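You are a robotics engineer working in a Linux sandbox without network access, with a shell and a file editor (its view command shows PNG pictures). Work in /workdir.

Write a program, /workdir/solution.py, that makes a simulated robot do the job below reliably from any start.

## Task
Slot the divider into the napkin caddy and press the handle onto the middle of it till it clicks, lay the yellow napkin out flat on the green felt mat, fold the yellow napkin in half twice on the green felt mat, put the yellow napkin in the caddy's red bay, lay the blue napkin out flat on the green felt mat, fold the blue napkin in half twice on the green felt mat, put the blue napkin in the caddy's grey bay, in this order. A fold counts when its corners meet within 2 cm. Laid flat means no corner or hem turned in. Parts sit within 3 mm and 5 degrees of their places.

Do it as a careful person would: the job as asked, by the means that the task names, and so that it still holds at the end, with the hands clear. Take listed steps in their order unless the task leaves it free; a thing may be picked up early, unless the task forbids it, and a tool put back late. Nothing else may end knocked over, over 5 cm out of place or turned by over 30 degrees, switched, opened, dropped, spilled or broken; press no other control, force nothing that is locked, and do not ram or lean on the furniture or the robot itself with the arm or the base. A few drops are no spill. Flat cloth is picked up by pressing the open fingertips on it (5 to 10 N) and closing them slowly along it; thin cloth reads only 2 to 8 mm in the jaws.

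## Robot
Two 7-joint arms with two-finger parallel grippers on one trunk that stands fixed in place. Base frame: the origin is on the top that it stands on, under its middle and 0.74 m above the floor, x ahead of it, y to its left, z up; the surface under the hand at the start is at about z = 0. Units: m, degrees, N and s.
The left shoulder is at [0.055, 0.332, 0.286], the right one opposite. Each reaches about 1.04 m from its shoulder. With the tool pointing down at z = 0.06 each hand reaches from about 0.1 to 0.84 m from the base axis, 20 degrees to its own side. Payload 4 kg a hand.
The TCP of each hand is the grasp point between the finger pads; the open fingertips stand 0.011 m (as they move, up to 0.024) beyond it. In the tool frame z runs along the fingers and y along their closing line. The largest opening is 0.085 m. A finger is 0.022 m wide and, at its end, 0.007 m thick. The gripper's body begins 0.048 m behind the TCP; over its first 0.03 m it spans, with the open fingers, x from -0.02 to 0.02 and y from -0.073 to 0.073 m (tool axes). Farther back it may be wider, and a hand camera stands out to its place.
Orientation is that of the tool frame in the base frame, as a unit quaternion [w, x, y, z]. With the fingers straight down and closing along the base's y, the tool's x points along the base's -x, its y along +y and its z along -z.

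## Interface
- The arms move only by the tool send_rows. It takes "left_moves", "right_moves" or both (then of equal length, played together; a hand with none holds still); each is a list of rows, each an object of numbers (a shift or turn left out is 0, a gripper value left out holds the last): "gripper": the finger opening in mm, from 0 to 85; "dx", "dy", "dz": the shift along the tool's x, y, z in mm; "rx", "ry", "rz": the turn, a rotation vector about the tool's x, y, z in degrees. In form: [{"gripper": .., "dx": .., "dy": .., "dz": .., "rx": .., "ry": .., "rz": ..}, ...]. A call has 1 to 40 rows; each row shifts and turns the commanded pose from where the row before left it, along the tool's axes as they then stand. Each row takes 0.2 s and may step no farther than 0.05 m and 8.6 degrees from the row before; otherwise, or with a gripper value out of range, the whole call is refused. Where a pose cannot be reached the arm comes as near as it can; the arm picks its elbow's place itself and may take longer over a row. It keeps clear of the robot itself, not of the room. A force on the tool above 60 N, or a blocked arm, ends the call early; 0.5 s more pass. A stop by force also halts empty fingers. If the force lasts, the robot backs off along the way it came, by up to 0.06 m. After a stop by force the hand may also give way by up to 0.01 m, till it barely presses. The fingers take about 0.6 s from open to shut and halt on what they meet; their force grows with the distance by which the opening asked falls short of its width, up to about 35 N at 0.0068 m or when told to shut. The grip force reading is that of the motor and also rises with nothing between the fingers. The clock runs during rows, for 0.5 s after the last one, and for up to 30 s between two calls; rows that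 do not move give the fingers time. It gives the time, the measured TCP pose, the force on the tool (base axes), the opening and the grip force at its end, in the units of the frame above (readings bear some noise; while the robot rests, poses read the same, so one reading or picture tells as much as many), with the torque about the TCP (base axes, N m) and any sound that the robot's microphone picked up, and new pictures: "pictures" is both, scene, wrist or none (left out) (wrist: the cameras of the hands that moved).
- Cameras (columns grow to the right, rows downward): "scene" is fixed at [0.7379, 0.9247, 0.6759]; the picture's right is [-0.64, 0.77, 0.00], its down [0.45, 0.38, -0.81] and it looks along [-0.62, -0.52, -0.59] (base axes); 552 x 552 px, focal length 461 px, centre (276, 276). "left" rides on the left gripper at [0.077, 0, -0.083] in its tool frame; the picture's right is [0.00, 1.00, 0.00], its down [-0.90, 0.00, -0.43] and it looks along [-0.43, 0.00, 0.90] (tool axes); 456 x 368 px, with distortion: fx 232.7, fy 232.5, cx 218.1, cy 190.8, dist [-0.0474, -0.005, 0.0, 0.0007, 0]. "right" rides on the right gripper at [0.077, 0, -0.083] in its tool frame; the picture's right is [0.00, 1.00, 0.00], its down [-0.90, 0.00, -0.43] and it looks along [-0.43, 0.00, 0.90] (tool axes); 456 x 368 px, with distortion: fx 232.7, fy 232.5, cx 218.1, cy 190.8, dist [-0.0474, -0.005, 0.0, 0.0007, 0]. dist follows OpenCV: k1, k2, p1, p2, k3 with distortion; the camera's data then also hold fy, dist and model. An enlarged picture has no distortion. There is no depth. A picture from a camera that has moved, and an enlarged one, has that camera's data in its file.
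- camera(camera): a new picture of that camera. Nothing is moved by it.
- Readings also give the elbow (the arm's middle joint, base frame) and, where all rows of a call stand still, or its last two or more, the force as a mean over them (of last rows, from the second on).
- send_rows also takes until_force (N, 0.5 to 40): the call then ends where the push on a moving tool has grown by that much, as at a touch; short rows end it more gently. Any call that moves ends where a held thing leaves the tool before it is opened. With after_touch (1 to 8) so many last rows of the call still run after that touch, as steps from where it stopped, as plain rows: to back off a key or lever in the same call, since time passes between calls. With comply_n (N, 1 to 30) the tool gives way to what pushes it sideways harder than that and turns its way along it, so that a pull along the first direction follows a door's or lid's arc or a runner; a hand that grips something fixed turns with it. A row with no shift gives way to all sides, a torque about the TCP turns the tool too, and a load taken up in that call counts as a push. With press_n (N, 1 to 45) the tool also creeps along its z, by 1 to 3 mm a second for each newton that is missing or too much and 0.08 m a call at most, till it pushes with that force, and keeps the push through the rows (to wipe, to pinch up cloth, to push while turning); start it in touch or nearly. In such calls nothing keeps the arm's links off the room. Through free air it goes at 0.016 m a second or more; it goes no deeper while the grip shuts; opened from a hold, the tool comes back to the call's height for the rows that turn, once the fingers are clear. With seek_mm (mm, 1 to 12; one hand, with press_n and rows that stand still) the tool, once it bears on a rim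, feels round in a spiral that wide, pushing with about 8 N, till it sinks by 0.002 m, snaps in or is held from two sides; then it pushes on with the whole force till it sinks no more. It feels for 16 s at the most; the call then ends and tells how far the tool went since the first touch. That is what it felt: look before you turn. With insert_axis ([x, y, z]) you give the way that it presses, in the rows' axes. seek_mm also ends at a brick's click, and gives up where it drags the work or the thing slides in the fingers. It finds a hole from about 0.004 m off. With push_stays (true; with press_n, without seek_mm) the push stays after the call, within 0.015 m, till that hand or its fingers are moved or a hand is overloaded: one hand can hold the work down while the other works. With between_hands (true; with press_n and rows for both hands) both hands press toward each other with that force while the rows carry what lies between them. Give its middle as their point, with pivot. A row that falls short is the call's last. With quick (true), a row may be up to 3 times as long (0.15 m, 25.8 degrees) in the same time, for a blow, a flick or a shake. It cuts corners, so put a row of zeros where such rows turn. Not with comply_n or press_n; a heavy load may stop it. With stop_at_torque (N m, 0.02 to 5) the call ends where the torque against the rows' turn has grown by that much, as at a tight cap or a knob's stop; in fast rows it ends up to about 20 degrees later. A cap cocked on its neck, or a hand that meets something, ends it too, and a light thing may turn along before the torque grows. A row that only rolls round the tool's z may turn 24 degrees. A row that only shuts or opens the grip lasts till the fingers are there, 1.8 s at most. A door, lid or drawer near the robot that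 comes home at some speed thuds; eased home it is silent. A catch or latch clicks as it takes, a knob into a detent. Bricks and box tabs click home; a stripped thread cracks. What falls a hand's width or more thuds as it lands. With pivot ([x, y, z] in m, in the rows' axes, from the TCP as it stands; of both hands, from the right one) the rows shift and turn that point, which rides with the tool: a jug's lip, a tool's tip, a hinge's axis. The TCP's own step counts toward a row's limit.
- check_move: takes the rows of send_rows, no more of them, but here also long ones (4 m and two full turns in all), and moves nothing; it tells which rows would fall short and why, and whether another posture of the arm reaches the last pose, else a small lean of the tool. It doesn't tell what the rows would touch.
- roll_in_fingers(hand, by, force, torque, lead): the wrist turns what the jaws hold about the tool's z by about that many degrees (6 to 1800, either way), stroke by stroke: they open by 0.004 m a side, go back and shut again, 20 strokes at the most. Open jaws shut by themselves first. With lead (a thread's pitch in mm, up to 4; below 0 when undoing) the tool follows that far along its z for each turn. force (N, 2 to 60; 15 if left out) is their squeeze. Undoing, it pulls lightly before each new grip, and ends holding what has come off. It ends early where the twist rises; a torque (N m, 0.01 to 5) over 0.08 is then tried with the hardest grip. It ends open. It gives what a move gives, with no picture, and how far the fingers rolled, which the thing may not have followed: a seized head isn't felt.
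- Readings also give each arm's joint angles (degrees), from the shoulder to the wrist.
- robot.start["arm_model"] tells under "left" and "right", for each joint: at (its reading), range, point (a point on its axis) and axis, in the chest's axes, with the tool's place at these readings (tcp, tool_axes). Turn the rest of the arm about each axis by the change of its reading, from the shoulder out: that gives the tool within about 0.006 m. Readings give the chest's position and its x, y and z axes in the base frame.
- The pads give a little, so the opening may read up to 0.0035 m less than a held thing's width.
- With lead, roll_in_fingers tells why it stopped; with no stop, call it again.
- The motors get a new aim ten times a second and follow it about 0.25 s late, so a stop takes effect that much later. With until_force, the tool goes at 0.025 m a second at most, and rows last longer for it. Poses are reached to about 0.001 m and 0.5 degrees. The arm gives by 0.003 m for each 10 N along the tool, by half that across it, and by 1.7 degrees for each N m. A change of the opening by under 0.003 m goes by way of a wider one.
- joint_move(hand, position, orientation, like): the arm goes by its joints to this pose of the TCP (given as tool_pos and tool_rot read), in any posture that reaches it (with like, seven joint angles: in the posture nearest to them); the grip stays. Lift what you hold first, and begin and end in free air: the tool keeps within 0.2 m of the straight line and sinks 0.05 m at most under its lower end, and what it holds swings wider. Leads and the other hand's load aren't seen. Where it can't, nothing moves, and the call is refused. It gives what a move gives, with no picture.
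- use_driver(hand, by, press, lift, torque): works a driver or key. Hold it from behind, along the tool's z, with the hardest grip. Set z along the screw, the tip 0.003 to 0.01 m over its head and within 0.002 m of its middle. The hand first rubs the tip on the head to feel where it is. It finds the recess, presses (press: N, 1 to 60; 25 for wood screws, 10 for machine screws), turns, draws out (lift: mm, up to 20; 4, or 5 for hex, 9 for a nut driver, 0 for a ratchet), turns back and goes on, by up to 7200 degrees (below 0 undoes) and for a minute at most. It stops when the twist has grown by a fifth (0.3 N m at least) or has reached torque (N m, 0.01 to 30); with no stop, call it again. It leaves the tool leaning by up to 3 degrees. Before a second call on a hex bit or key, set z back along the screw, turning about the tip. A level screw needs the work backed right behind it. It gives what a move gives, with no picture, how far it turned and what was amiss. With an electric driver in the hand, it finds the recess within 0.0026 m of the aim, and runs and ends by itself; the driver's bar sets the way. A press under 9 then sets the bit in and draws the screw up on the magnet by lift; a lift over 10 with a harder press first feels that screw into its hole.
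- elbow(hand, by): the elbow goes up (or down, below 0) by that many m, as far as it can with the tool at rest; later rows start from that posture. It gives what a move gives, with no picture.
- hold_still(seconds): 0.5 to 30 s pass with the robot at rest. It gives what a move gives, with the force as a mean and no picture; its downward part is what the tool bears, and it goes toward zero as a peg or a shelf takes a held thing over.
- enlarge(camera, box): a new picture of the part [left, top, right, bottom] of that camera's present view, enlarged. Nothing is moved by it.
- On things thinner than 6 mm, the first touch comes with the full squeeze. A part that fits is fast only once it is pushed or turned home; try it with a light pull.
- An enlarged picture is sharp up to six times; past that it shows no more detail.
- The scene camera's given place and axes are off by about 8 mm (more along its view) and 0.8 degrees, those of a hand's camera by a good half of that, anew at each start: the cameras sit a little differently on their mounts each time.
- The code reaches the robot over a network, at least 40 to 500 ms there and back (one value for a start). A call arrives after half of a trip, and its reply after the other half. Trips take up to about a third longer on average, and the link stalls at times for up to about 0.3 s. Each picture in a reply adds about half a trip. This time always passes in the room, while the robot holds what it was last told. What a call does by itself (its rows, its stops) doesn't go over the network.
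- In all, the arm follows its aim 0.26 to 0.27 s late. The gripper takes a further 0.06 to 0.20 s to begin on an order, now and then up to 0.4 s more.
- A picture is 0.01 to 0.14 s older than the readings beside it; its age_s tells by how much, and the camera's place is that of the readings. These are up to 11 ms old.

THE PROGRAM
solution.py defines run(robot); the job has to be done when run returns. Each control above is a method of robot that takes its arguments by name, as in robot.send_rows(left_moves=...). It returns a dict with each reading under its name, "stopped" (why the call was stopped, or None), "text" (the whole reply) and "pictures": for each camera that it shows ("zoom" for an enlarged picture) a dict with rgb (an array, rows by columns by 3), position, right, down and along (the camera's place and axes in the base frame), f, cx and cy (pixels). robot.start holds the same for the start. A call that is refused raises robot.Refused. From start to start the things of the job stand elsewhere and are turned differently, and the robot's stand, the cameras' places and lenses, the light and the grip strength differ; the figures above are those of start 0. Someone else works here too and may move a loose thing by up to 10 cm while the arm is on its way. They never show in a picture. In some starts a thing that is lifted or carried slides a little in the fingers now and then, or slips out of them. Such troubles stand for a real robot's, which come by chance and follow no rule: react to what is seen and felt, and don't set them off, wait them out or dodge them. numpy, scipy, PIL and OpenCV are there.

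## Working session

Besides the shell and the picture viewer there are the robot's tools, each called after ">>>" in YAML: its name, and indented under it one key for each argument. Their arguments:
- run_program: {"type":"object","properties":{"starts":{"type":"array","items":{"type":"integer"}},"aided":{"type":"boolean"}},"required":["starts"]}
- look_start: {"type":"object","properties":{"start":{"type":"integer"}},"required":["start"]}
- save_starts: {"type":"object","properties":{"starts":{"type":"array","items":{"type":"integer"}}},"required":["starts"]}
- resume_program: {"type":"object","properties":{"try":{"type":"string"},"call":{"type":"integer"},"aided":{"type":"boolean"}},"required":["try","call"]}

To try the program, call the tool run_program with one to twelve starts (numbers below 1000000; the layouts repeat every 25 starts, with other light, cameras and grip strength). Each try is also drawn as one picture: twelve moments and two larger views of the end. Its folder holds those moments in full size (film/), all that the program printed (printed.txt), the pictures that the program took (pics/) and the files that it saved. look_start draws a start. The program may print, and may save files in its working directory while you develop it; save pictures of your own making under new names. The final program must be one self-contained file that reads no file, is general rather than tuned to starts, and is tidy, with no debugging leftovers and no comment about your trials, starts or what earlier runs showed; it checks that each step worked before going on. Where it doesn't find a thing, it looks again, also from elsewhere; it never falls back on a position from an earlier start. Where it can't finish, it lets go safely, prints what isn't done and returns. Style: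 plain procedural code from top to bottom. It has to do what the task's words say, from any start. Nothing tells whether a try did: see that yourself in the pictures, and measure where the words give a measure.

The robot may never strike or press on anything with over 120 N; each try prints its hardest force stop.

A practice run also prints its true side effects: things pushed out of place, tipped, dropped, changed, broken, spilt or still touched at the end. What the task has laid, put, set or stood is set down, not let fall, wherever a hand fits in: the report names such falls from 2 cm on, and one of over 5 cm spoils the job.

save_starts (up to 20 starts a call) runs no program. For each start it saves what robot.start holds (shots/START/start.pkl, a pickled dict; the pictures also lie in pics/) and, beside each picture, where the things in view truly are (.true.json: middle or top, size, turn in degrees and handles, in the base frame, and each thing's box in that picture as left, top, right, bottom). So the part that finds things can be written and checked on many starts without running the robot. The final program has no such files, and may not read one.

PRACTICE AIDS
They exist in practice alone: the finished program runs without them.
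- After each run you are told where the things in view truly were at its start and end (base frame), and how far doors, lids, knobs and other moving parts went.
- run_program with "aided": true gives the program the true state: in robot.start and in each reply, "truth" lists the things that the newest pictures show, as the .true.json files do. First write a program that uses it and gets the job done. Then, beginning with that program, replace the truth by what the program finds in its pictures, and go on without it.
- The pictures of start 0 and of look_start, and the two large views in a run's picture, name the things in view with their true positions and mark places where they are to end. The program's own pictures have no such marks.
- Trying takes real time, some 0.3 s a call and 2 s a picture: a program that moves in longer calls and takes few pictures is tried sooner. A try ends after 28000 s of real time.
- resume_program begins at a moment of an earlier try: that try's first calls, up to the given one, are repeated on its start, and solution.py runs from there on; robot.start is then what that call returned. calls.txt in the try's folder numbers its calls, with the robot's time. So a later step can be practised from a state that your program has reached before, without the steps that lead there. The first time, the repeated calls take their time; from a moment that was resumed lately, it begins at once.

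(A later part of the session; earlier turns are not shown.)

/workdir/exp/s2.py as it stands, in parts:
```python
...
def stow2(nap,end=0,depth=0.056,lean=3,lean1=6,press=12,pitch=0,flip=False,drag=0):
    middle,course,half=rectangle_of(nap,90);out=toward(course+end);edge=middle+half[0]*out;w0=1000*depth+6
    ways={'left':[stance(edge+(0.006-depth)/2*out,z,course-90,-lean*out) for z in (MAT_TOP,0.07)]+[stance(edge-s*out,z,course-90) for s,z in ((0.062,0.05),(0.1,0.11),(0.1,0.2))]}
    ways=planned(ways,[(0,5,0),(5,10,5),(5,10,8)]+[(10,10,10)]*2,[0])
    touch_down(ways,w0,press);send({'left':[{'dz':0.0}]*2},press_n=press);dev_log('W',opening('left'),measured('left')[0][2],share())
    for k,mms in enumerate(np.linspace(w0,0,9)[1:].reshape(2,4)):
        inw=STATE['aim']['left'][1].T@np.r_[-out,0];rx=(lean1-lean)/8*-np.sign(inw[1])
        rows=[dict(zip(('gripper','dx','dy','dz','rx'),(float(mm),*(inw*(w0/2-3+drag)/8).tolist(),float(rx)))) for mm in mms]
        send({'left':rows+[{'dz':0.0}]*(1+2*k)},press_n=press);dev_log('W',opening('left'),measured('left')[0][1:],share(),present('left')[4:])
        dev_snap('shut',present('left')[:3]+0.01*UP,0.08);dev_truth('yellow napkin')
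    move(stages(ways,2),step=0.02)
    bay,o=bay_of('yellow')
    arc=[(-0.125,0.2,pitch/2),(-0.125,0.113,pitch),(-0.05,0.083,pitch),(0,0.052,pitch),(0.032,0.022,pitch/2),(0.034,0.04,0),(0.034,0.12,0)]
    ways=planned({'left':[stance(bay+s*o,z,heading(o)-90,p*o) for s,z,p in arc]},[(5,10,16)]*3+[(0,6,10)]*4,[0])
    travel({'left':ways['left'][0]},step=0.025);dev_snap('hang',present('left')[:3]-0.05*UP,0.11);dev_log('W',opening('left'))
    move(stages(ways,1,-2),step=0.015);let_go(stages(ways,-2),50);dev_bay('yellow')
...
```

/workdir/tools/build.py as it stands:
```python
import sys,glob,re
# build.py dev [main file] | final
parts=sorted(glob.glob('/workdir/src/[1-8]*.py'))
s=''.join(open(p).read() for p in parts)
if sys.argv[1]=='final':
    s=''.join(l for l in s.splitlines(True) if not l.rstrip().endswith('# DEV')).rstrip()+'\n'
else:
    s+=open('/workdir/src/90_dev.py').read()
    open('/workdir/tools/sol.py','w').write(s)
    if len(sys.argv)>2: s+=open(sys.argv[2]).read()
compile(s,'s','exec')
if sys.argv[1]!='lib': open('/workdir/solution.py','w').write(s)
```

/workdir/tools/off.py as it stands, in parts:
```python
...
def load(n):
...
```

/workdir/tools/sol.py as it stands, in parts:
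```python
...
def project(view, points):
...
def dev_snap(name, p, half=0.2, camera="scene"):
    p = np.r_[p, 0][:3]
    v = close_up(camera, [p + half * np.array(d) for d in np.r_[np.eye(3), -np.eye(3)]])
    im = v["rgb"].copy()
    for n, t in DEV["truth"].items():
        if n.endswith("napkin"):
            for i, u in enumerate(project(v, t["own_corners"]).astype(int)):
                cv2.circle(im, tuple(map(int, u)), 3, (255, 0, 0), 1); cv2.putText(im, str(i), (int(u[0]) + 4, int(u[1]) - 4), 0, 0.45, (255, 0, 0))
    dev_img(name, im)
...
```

View /workdir/view/a.png

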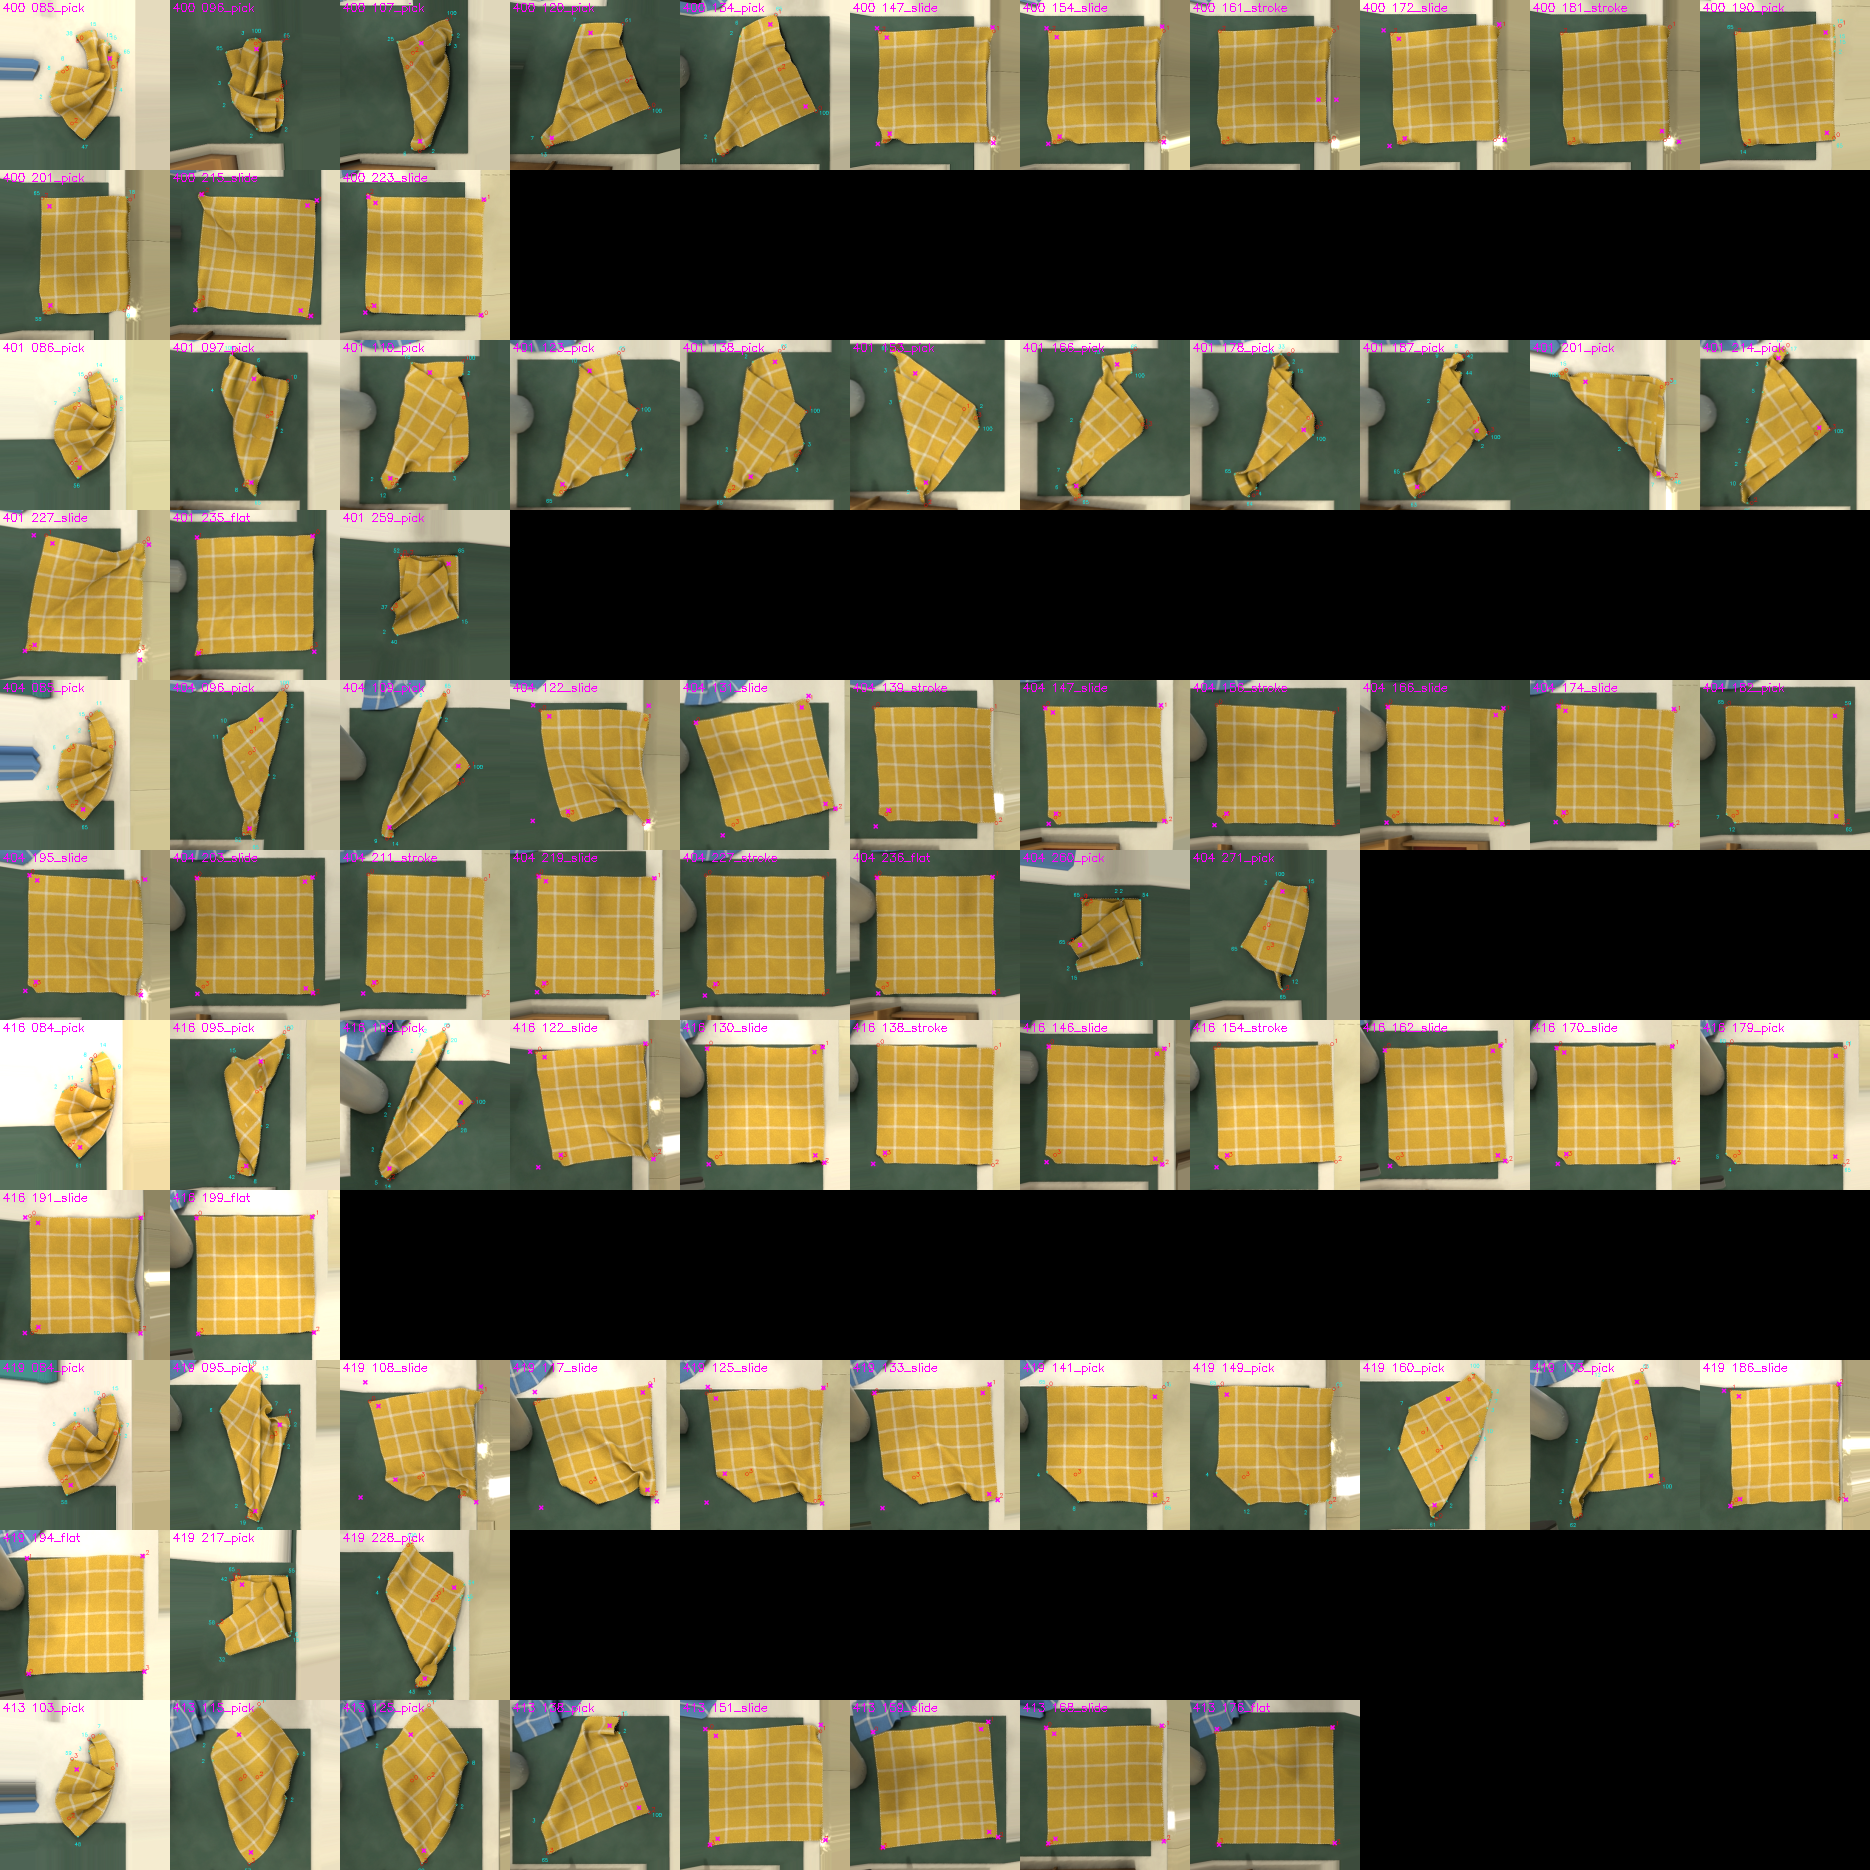

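```bash
cd /workdir; cat > /tmp/z.py <<'EOF'
import sys,glob,pickle,numpy as np,cv2
sys.path.insert(0,'tools')
from off import *
T=[]
for s,ns in (('404',(109,122,139,147,166,195,236)),('416',(109,122,138,146,179,191,199)),('400',(134,147,161,172,190,215,223))):
    for n in ns:
        f=glob.glob(f'runs/050_start{s}/v/{n}_*')[0];v=pickle.load(open(f,'rb'));c=np.array(v['truth']['yellow napkin']['own_corners']);c=c[np.argmax(c@[-1,1,0])]
        u=project(v,[c,c+[0.04,0,0]]);h=int(np.linalg.norm(u[0]-u[1]));im=cv2.getRectSubPix(np.clip(v['rgb']*1.3,0,255).astype(np.uint8),(2*h,2*h),tuple(map(float,u[0])));im=cv2.resize(im,(250,250),interpolation=cv2.INTER_CUBIC)
        cv2.circle(im,(125,125),3,(255,0,0));cv2.putText(im,f'{s} {n} z{c[2]}',(3,14),0,0.5,(255,0,255));T.append(im[:,:,::-1])
cv2.imwrite('view/a.png',np.vstack([np.hstack(T[i:i+7]) for i in range(0,21,7)]))
EOF
cat tools/off.py | head -20; python3 tools/build.py lib; python3 /tmp/z.py; grep -E "^15[5-7] " runs/050_start400/calls.log | cut -c1-200
```

```text
import sys,pickle,glob,json,time;sys.path.insert(0,'/workdir/tools')
from sol import *
DEV['offline']=1
def load(n):
    class R: start=pickle.load(open(f'/workdir/shots/{n}/start.pkl','rb'))
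    begin(R)
    T={}
    for c in ('scene','left','right'):
        for t in json.load(open(f'/workdir/shots/{n}/pics/000_{c}.true.json'))['things']: T[t['name']]=t
    STATE['mat']=(np.r_[T['green felt mat']['top'][:2],0.0015],np.eye(3))
    c=T['napkin caddy'];note_caddy((np.array(c['centre']),turn('z',c['yaw']-90)))
    STATE['aim']={h:pose_of(REST[h]) for h in HANDS}
    return T
def views(run,pat='*'): return [pickle.load(open(f,'rb')) for f in sorted(glob.glob(f'/workdir/runs/{run}/v/{pat}.pkl'))]
def state(run,i=-1): STATE.update(pickle.load(open(sorted(glob.glob(f'/workdir/runs/{run}/state_*.pkl'))[i],'rb')))
155 451.1 slide>touch_down>travel [15]  L 236.9,488.3,82.6 w0.0 F0.0,-0.5,1.1 j20/10 R 229.5,247.0,83.0 w0.1 F0.4,0.4,0.3 j47/-12  
156 453.3 slide>touch_down>move [6]  L 238.1,482.9,31.0 w0.0 F0.9,0.2,-0.3 j33/3 R 230.1,250.5,28.8 w0.1 F0.2,-0.9,0.0 j56/-10  
157 454.9 smooth>slide>touch_down [3] {'press_n': 3.5} L 237.8,483.1,30.2 w0.0 F-1.2,1.6,5.3 j33/3 R 230.3,251.2,28.3 w0.1 F-0.2,-2.1,5.4 j56/-10  
```

View /workdir/view/a.png

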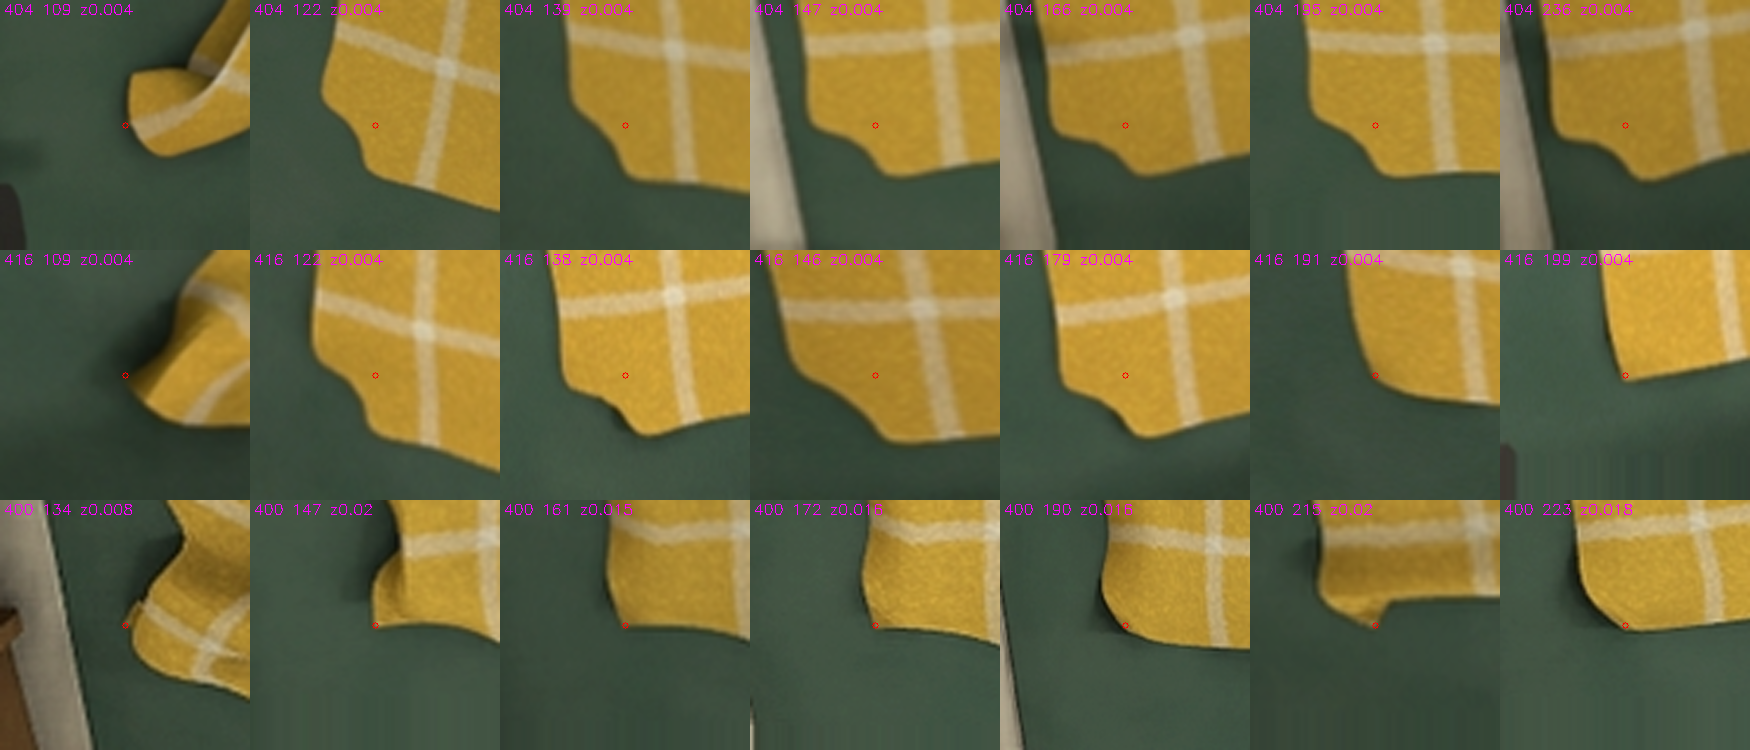

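```bash
cd /workdir; cat > /tmp/z.py <<'EOF'
import sys,glob,pickle,numpy as np,cv2
sys.path.insert(0,'tools')
from off import *
T=[]
for s in ('404','416','400'):
    R=[]
    for f in sorted(glob.glob(f'runs/050_start{s}/v/*dev_snap*')+glob.glob(f'runs/050_start{s}/v/09[56]*')):
        n=int(f.split('/')[-1][:3])
        if n<90 or n>215: continue
        v=pickle.load(open(f,'rb'));c=np.array(v['truth']['yellow napkin']['own_corners'])[3]
        u=project(v,[c,c+0.04*v['axes'][0]]);h=int(np.linalg.norm(u[0]-u[1]));im=cv2.getRectSubPix(np.clip(v['rgb']*1.3,0,255).astype(np.uint8),(2*h,2*h),tuple(map(float,u[0])));im=cv2.resize(im,(250,250),interpolation=cv2.INTER_CUBIC)
        cv2.circle(im,(125,125),3,(255,0,0));cv2.putText(im,f'{s} {n} z{c[2]}',(3,14),0,0.5,(255,0,255));R.append(im[:,:,::-1])
    T+=(R+[0*R[0]]*7)[:7]
cv2.imwrite('view/a.png',np.vstack([np.hstack(T[i:i+7]) for i in range(0,21,7)]))
EOF
python3 /tmp/z.py; for s in 404 416; do grep TRUTH runs/050_start$s/log.txt | grep -E "^\[(147|166|182|236|146|179|199) " | cut -c1-170; done
```

```text
[147 349s] TRUTH  yellow napkin [[0.17, 0.264, 0.004], [0.447, 0.267, 0.001], [0.458, 0.536, 0.001], [0.197, 0.525, 0.004]] 0.98 0.007 [0.314, 0.401, 0.004]
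[166 383s] TRUTH  yellow napkin [[0.105, 0.265, 0.004], [0.382, 0.279, 0.004], [0.382, 0.548, 0.004], [0.122, 0.527, 0.004]] 1.0 0.007 [0.243, 0.408, 0.004]
[182 421s] TRUTH  yellow napkin [[0.129, 0.247, 0.004], [0.408, 0.251, 0.004], [0.409, 0.526, 0.004], [0.148, 0.505, 0.004]] 1.0 0.008 [0.27, 0.386, 0.004]
[236 538s] TRUTH  yellow napkin [[0.106, 0.265, 0.004], [0.383, 0.266, 0.004], [0.386, 0.543, 0.004], [0.124, 0.527, 0.004]] 1.0 0.008 [0.246, 0.404, 0.004]
[146 393s] TRUTH  yellow napkin [[0.128, 0.277, 0.004], [0.404, 0.285, 0.001], [0.398, 0.56, 0.001], [0.144, 0.536, 0.004]] 1.0 0.009 [0.264, 0.42, 0.004]
[179 474s] TRUTH  yellow napkin [[0.112, 0.258, 0.004], [0.388, 0.264, 0.003], [0.385, 0.54, 0.004], [0.129, 0.519, 0.004]] 1.0 0.008 [0.249, 0.401, 0.004]
[199 531s] TRUTH  yellow napkin [[0.111, 0.254, 0.004], [0.387, 0.253, 0.003], [0.388, 0.527, 0.002], [0.115, 0.53, 0.004]] 1.0 0.01 [0.252, 0.393, 0.004]
```

View /workdir/view/a.png

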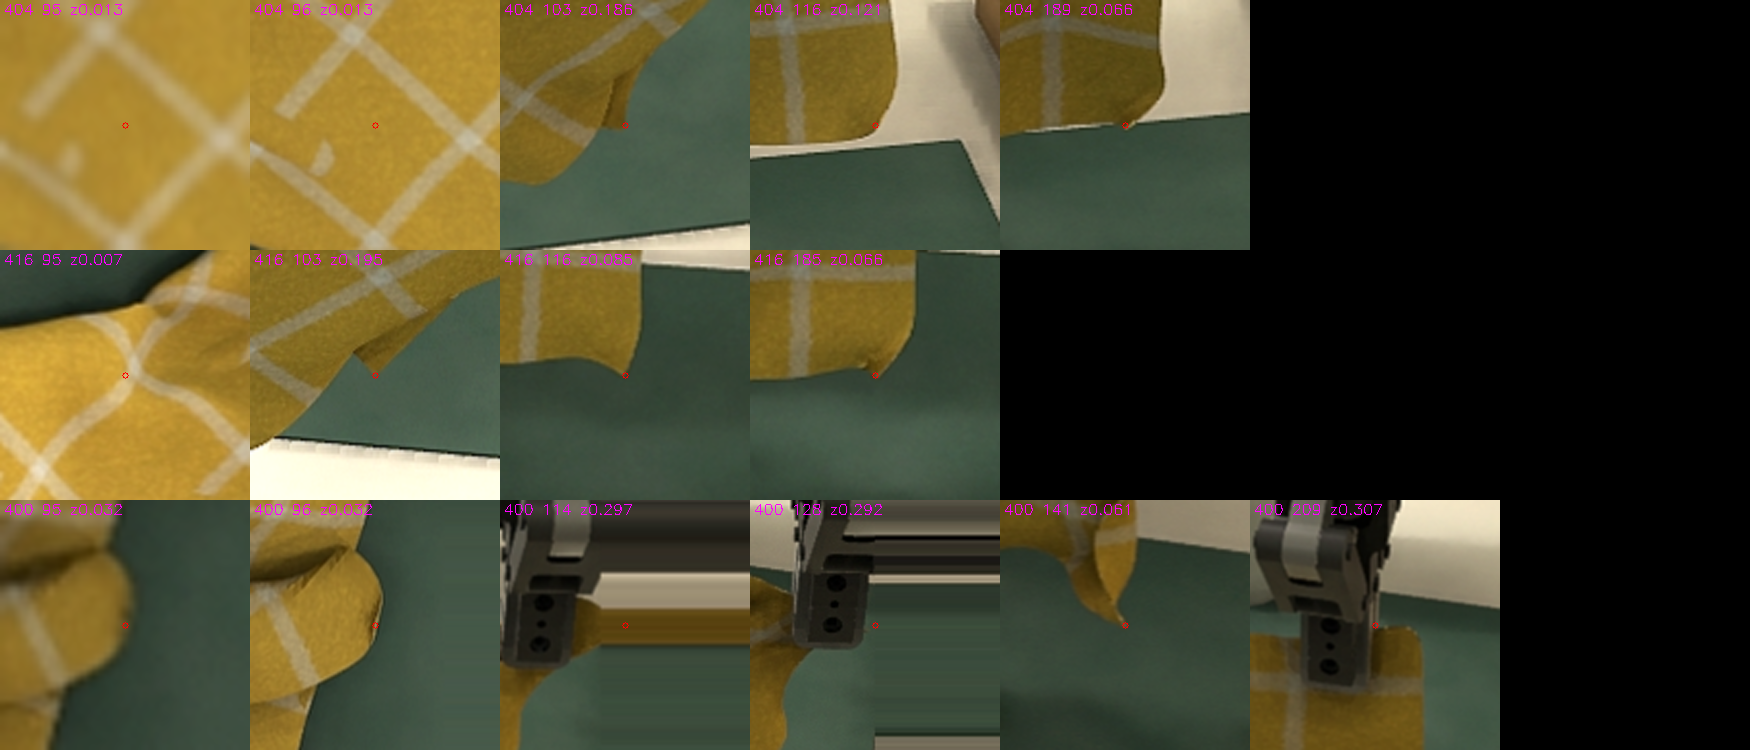

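```bash
cd /workdir; sed -n '/^def coloured/,/^def /p;/^def close_up/,/^def /p;/^def look_down/,/^def /p;/^def snapshot/,/^def /p;/^def sample/,/^def /p;/^def corners_of/,/^def /p' src/20_vision.py src/30_survey.py; cat src/30_survey.py | sed -n '/^def note_caddy/,$p'; cat /tmp/m.py tools/mock.py tools/sum.py
```

```text
def sample(view, points):
    """The colours at a two-dimensional array of points in the room, and which of them are in sight."""
    pixels = project(view, points).astype(np.float32)
    rgb = cv2.remap(view["rgb"].astype(np.float32), pixels, None, cv2.INTER_LINEAR, borderMode=cv2.BORDER_REPLICATE)
    return rgb, cv2.remap(view["free"], pixels, None, cv2.INTER_NEAREST) > 0


def level_grid(middle, half, z, cell):
def coloured(rgb, name):
    (red, blue), (reds, blues) = chroma(rgb), COLOURS[name]
    return (red > reds[0]) & (red < reds[1]) & (blue > blues[0]) & (blue < blues[1]) & (np.max(rgb, -1) > 16)


def disc(radius):
def snapshot(camera):
    view = view_of(STATE["robot"].camera(camera=camera)["pictures"][camera], camera)
    dev_view(view)  # DEV
    return view


def close_up(camera, points):
def close_up(camera, points):
    """An enlarged picture of the part of a camera's view that holds these points."""
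    lens = STATE["lens"][camera]
    if camera in HANDS:
        pos, rot = measured(camera)
        lens = dict(lens, given_pos=pos + rot @ CAMERA_AT, given_axes=CAMERA_AXES @ rot.T)
    lens["pos"], lens["axes"] = mounted(lens, STATE["mount"][camera])
    size = np.array(lens["rgb"].shape[1::-1])
    pixels = project(lens, np.reshape(points, (-1, 3)))
    low = np.clip(pixels.min(0), 0, size - 40)
    high = np.clip(pixels.max(0), low + 40, size)
    box = [int(v) for v in (*low, *high)]
    view = view_of(STATE["robot"].enlarge(camera=camera, box=box)["pictures"]["zoom"], camera)
    dev_view(view)  # DEV
    return view


def square_round(middle, half, z):
def look_down(hand, target, height, yaw=None):
    """A picture from above a point, with the other hand out of the way."""
    aside = REST[OTHER[hand]]
    travel({hand: viewpoint(hand, target, height, yaw, aside), OTHER[hand]: aside}, settle=4, grip=85)
    return snapshot(hand)


def search(rough, view, places, name):
def note_caddy(pose):
    """Keep the caddy's pose, and the room that it and the parts fitted so far take up."""
    STATE["caddy"] = pose
    STATE["obstacles"] = [(pose[0] + z * UP, pose[1], np.array(half)) for z, half in (
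        (0, CADDY_HALF), (0.021, DIVIDER_HALF[[1, 0, 2]]), (0.055, HANDLE_HALF[[1, 0, 2]]))][:1 + STATE["fitted"]]


def survey():
    """Find the mat and the caddy, and calibrate the cameras on their edges."""
    travel(REST, grip=85)
    STATE["mount"] = dict.fromkeys(CAMERAS, np.zeros(6))
    scene = snapshot("scene")
    STATE["mat"] = from_afar = search(rough_mat, scene, MAT_LOOKOUTS, "green mat")
    middle = from_afar[0][:2]
    views = [scene] + [look_down(hand, middle + offset, height, yaw) for hand, offset, height, yaw in (
        ("right", (0, 0), 0.42, 150), ("right", (0, 0), 0.36, 70), ("right", (0.06, -0.06), 0.3, -20),
        ("left", (0.1, 0.08), 0.28, -45), ("left", (0, 0), 0.46, -90))]
    STATE["mat"] = search(rough_mat, views[-1], MAT_LOOKOUTS, "green mat")
    sights = [scene["axes"] @ unit(pose[0] - scene["pos"]) for pose in (STATE["mat"], from_afar)]
    STATE["mount"]["scene"] = np.r_[0, 0, 0, np.cross(*sights)]
    lookouts = middle + np.array([[0, 0.3], [-0.15, 0.3], [0.1, -0.2]])
    views.append(look_down("left", search(rough_caddy, scene, lookouts, "caddy")[0], 0.36, -90))
    caddy = search(rough_caddy, views[-1], lookouts, "caddy")
    views += [look_down("left", *look) for look in ((middle + (0.05, 0.1), 0.42, 10), (caddy[0], 0.3, 90), (middle + (0.03, 0.1), 0.42, 170))]
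    (mat, mat_share), (caddy, caddy_share) = fit_things(
        views, [(mat_edges, STATE["mat"], LYING), (caddy_edges, caddy, LYING)], (0.035, 0.012, 0.004), calibrate=True)
    dev_log("survey", mat[0], mat_share, caddy[0], heading(caddy[1][:, 0]), caddy_share)  # DEV
    if mat_share < 0.33 or caddy_share < 0.28:
        raise Setback("the pictures do not agree on the mat and the caddy")
    STATE["mat"] = mat
    for camera in STATE["gain"]:
        samples = [sample(view, level_grid(mat[0], 0.16, MAT_TOP, 0.005)) for view in views if view["camera"] == camera]
        STATE["gain"][camera] = FELT / np.concatenate([rgb[seen & coloured(rgb, "felt")] for rgb, seen in samples] + [[FELT]]).mean(0)
    dev_log(STATE["gain"])  # DEV
    note_caddy(caddy)


def begin(robot):
    start = robot.start
    STATE.clear()
    STATE.update(robot=robot, reply=start, obstacles=[], fitted=0, heard="", grip=dict.fromkeys(HANDS, 85),
                 mount=dict.fromkeys(CAMERAS, np.zeros(6)), gain=dict.fromkeys(CAMERAS, 1.0))
    STATE["shoulder"] = {hand: np.r_[start["arm_model"][hand]["point"][0][:2], 0] + start["chest position"] for hand in HANDS}
    STATE["aim"] = {hand: measured(hand) for hand in HANDS}
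    STATE["lens"] = {camera: view_of(picture, camera) for camera, picture in start["pictures"].items()}


import sys;sys.path.insert(0,'/workdir/tools')
from mock import *
DEV['offline']=1;DEV['colour']='x';sol.refind_caddy=lambda v:None
sol.dev_log=lambda *a: print(a[1][:6],"%.0f"%a[2],end=' | ') if a[0]=='plan' else None
for n in range(0,25):
    mock(n);STATE['fitted']=2;note_caddy(STATE['caddy']);print('\n',n,end=' ')
    try:
        c=first_fold(flat_middle()+0.136*np.array([[1,1],[-1,1],[-1,-1],[1,-1]])) if n in (0,3,5) else np.array([min(STATE['mat'][0][0]+0.1,0.33),STATE['mat'][0][1]-0.01])
        c=second_fold(c,90,(0.137,0.068))
        for col in NAPKINS:
            DEV['end']=180*(n%2);stow(col,c,90,(0.07,0.068));travel(REST)
    except Exception: print(err())
from off import *
import sol
class Mock:
    Refused=KeyError
    def __init__(s):
        s.r=dict(STATE['reply']);s.pose={h:STATE['aim'][h] for h in HANDS};STATE['robot']=s;STATE['reply']=s.send_rows(left_moves=[{}])
    def send_rows(s,**k):
        r=dict(s.r);r['stopped']=None
        for h in HANDS:
            p,m=s.pose[h];assert len(k.get(h+'_moves',[]))<=40
            for row in k.get(h+'_moves',[]):
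                d=np.array([row.get(a,0) for a in ('dx','dy','dz')])/1e3;w=np.array([row.get(a,0) for a in ('rx','ry','rz')])
                assert k.get('quick') or (np.linalg.norm(d)<=0.05 and np.linalg.norm(w)<=8.6),row
                p=p+m@d;m=m@Rotation.from_rotvec(w,degrees=True).as_matrix()
                if 'gripper' in row: assert 0<=row['gripper']<=85;r[h+'_grip_width']=max(row['gripper']/1e3,0.0025)
            s.pose[h]=p,m;r[h+'_tool_pos']=list(p);r[h+'_tool_rot']=list(np.roll(Rotation.from_matrix(m).as_quat(),1))
            r[h+'_contact_force']=r[h+'_mean force']=np.array([0,0,k.get('press_n',0)]);r[h+'_elbow']=solve_arm(h,p[None],m[None])[1][0]
        r['t']+=0.5+0.2*max(len(k.get(h+'_moves',[])) for h in HANDS);s.r=r;return r
def mock(n):
    T=load(n);Mock()
    sol.snapshot=sol.close_up=sol.dev_snap=sol.dev_mark=sol.dev_tips=lambda *a,**k:None
    return T
def err():
    e=sys.exc_info();return repr(e[1])+' '+">".join("%s:%d"%(f.name,f.lineno) for f in traceback.extract_tb(e[2])[-4:])
import sys,glob,re,time
P=sys.argv[1] if len(sys.argv)>1 else sorted(glob.glob('/workdir/runs/*'))[-1].split('/')[-1][:3]
print(time.strftime('%T'))
for r in sorted(glob.glob(f'/workdir/runs/{P}*')):
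    out=[];last=None
    for l in open(r+'/log.txt'):
        m=re.match(r'\[(\d+) (\d+)s\] (\w+) ?(.*)',l)
        if not m: continue
        c,t,k,rest=m.groups();w=rest.split()
        if k=='share': out.append('|%s:%d%%g%d'%(c,100*float(w[0]),1000*float(w[2])))
        elif k=='choice': out.append(('P' if rest.count('array')==2 else 'T')+('x' if float(w[-1])>=60 else ''))
        elif k=='slide': out.append('S')
        elif k=='blue': out.append('BLUE' if w[0]=='1' else 'YEL')
        elif k=='ERROR': out.append('!'+rest.replace("Setback('the ",'')[:26]+'@'+'>'.join(x.split(':')[0][:8] for x in rest.split(' > ')[-3:]))
        elif k=='NOTE': out.append('{%s}'%rest)
        elif k=='MARK' and w[0] not in('look',): out.append('<%s %s %ss>'%(w[0],c,t))
    print(r.split('start')[-1],' '.join(out))
```

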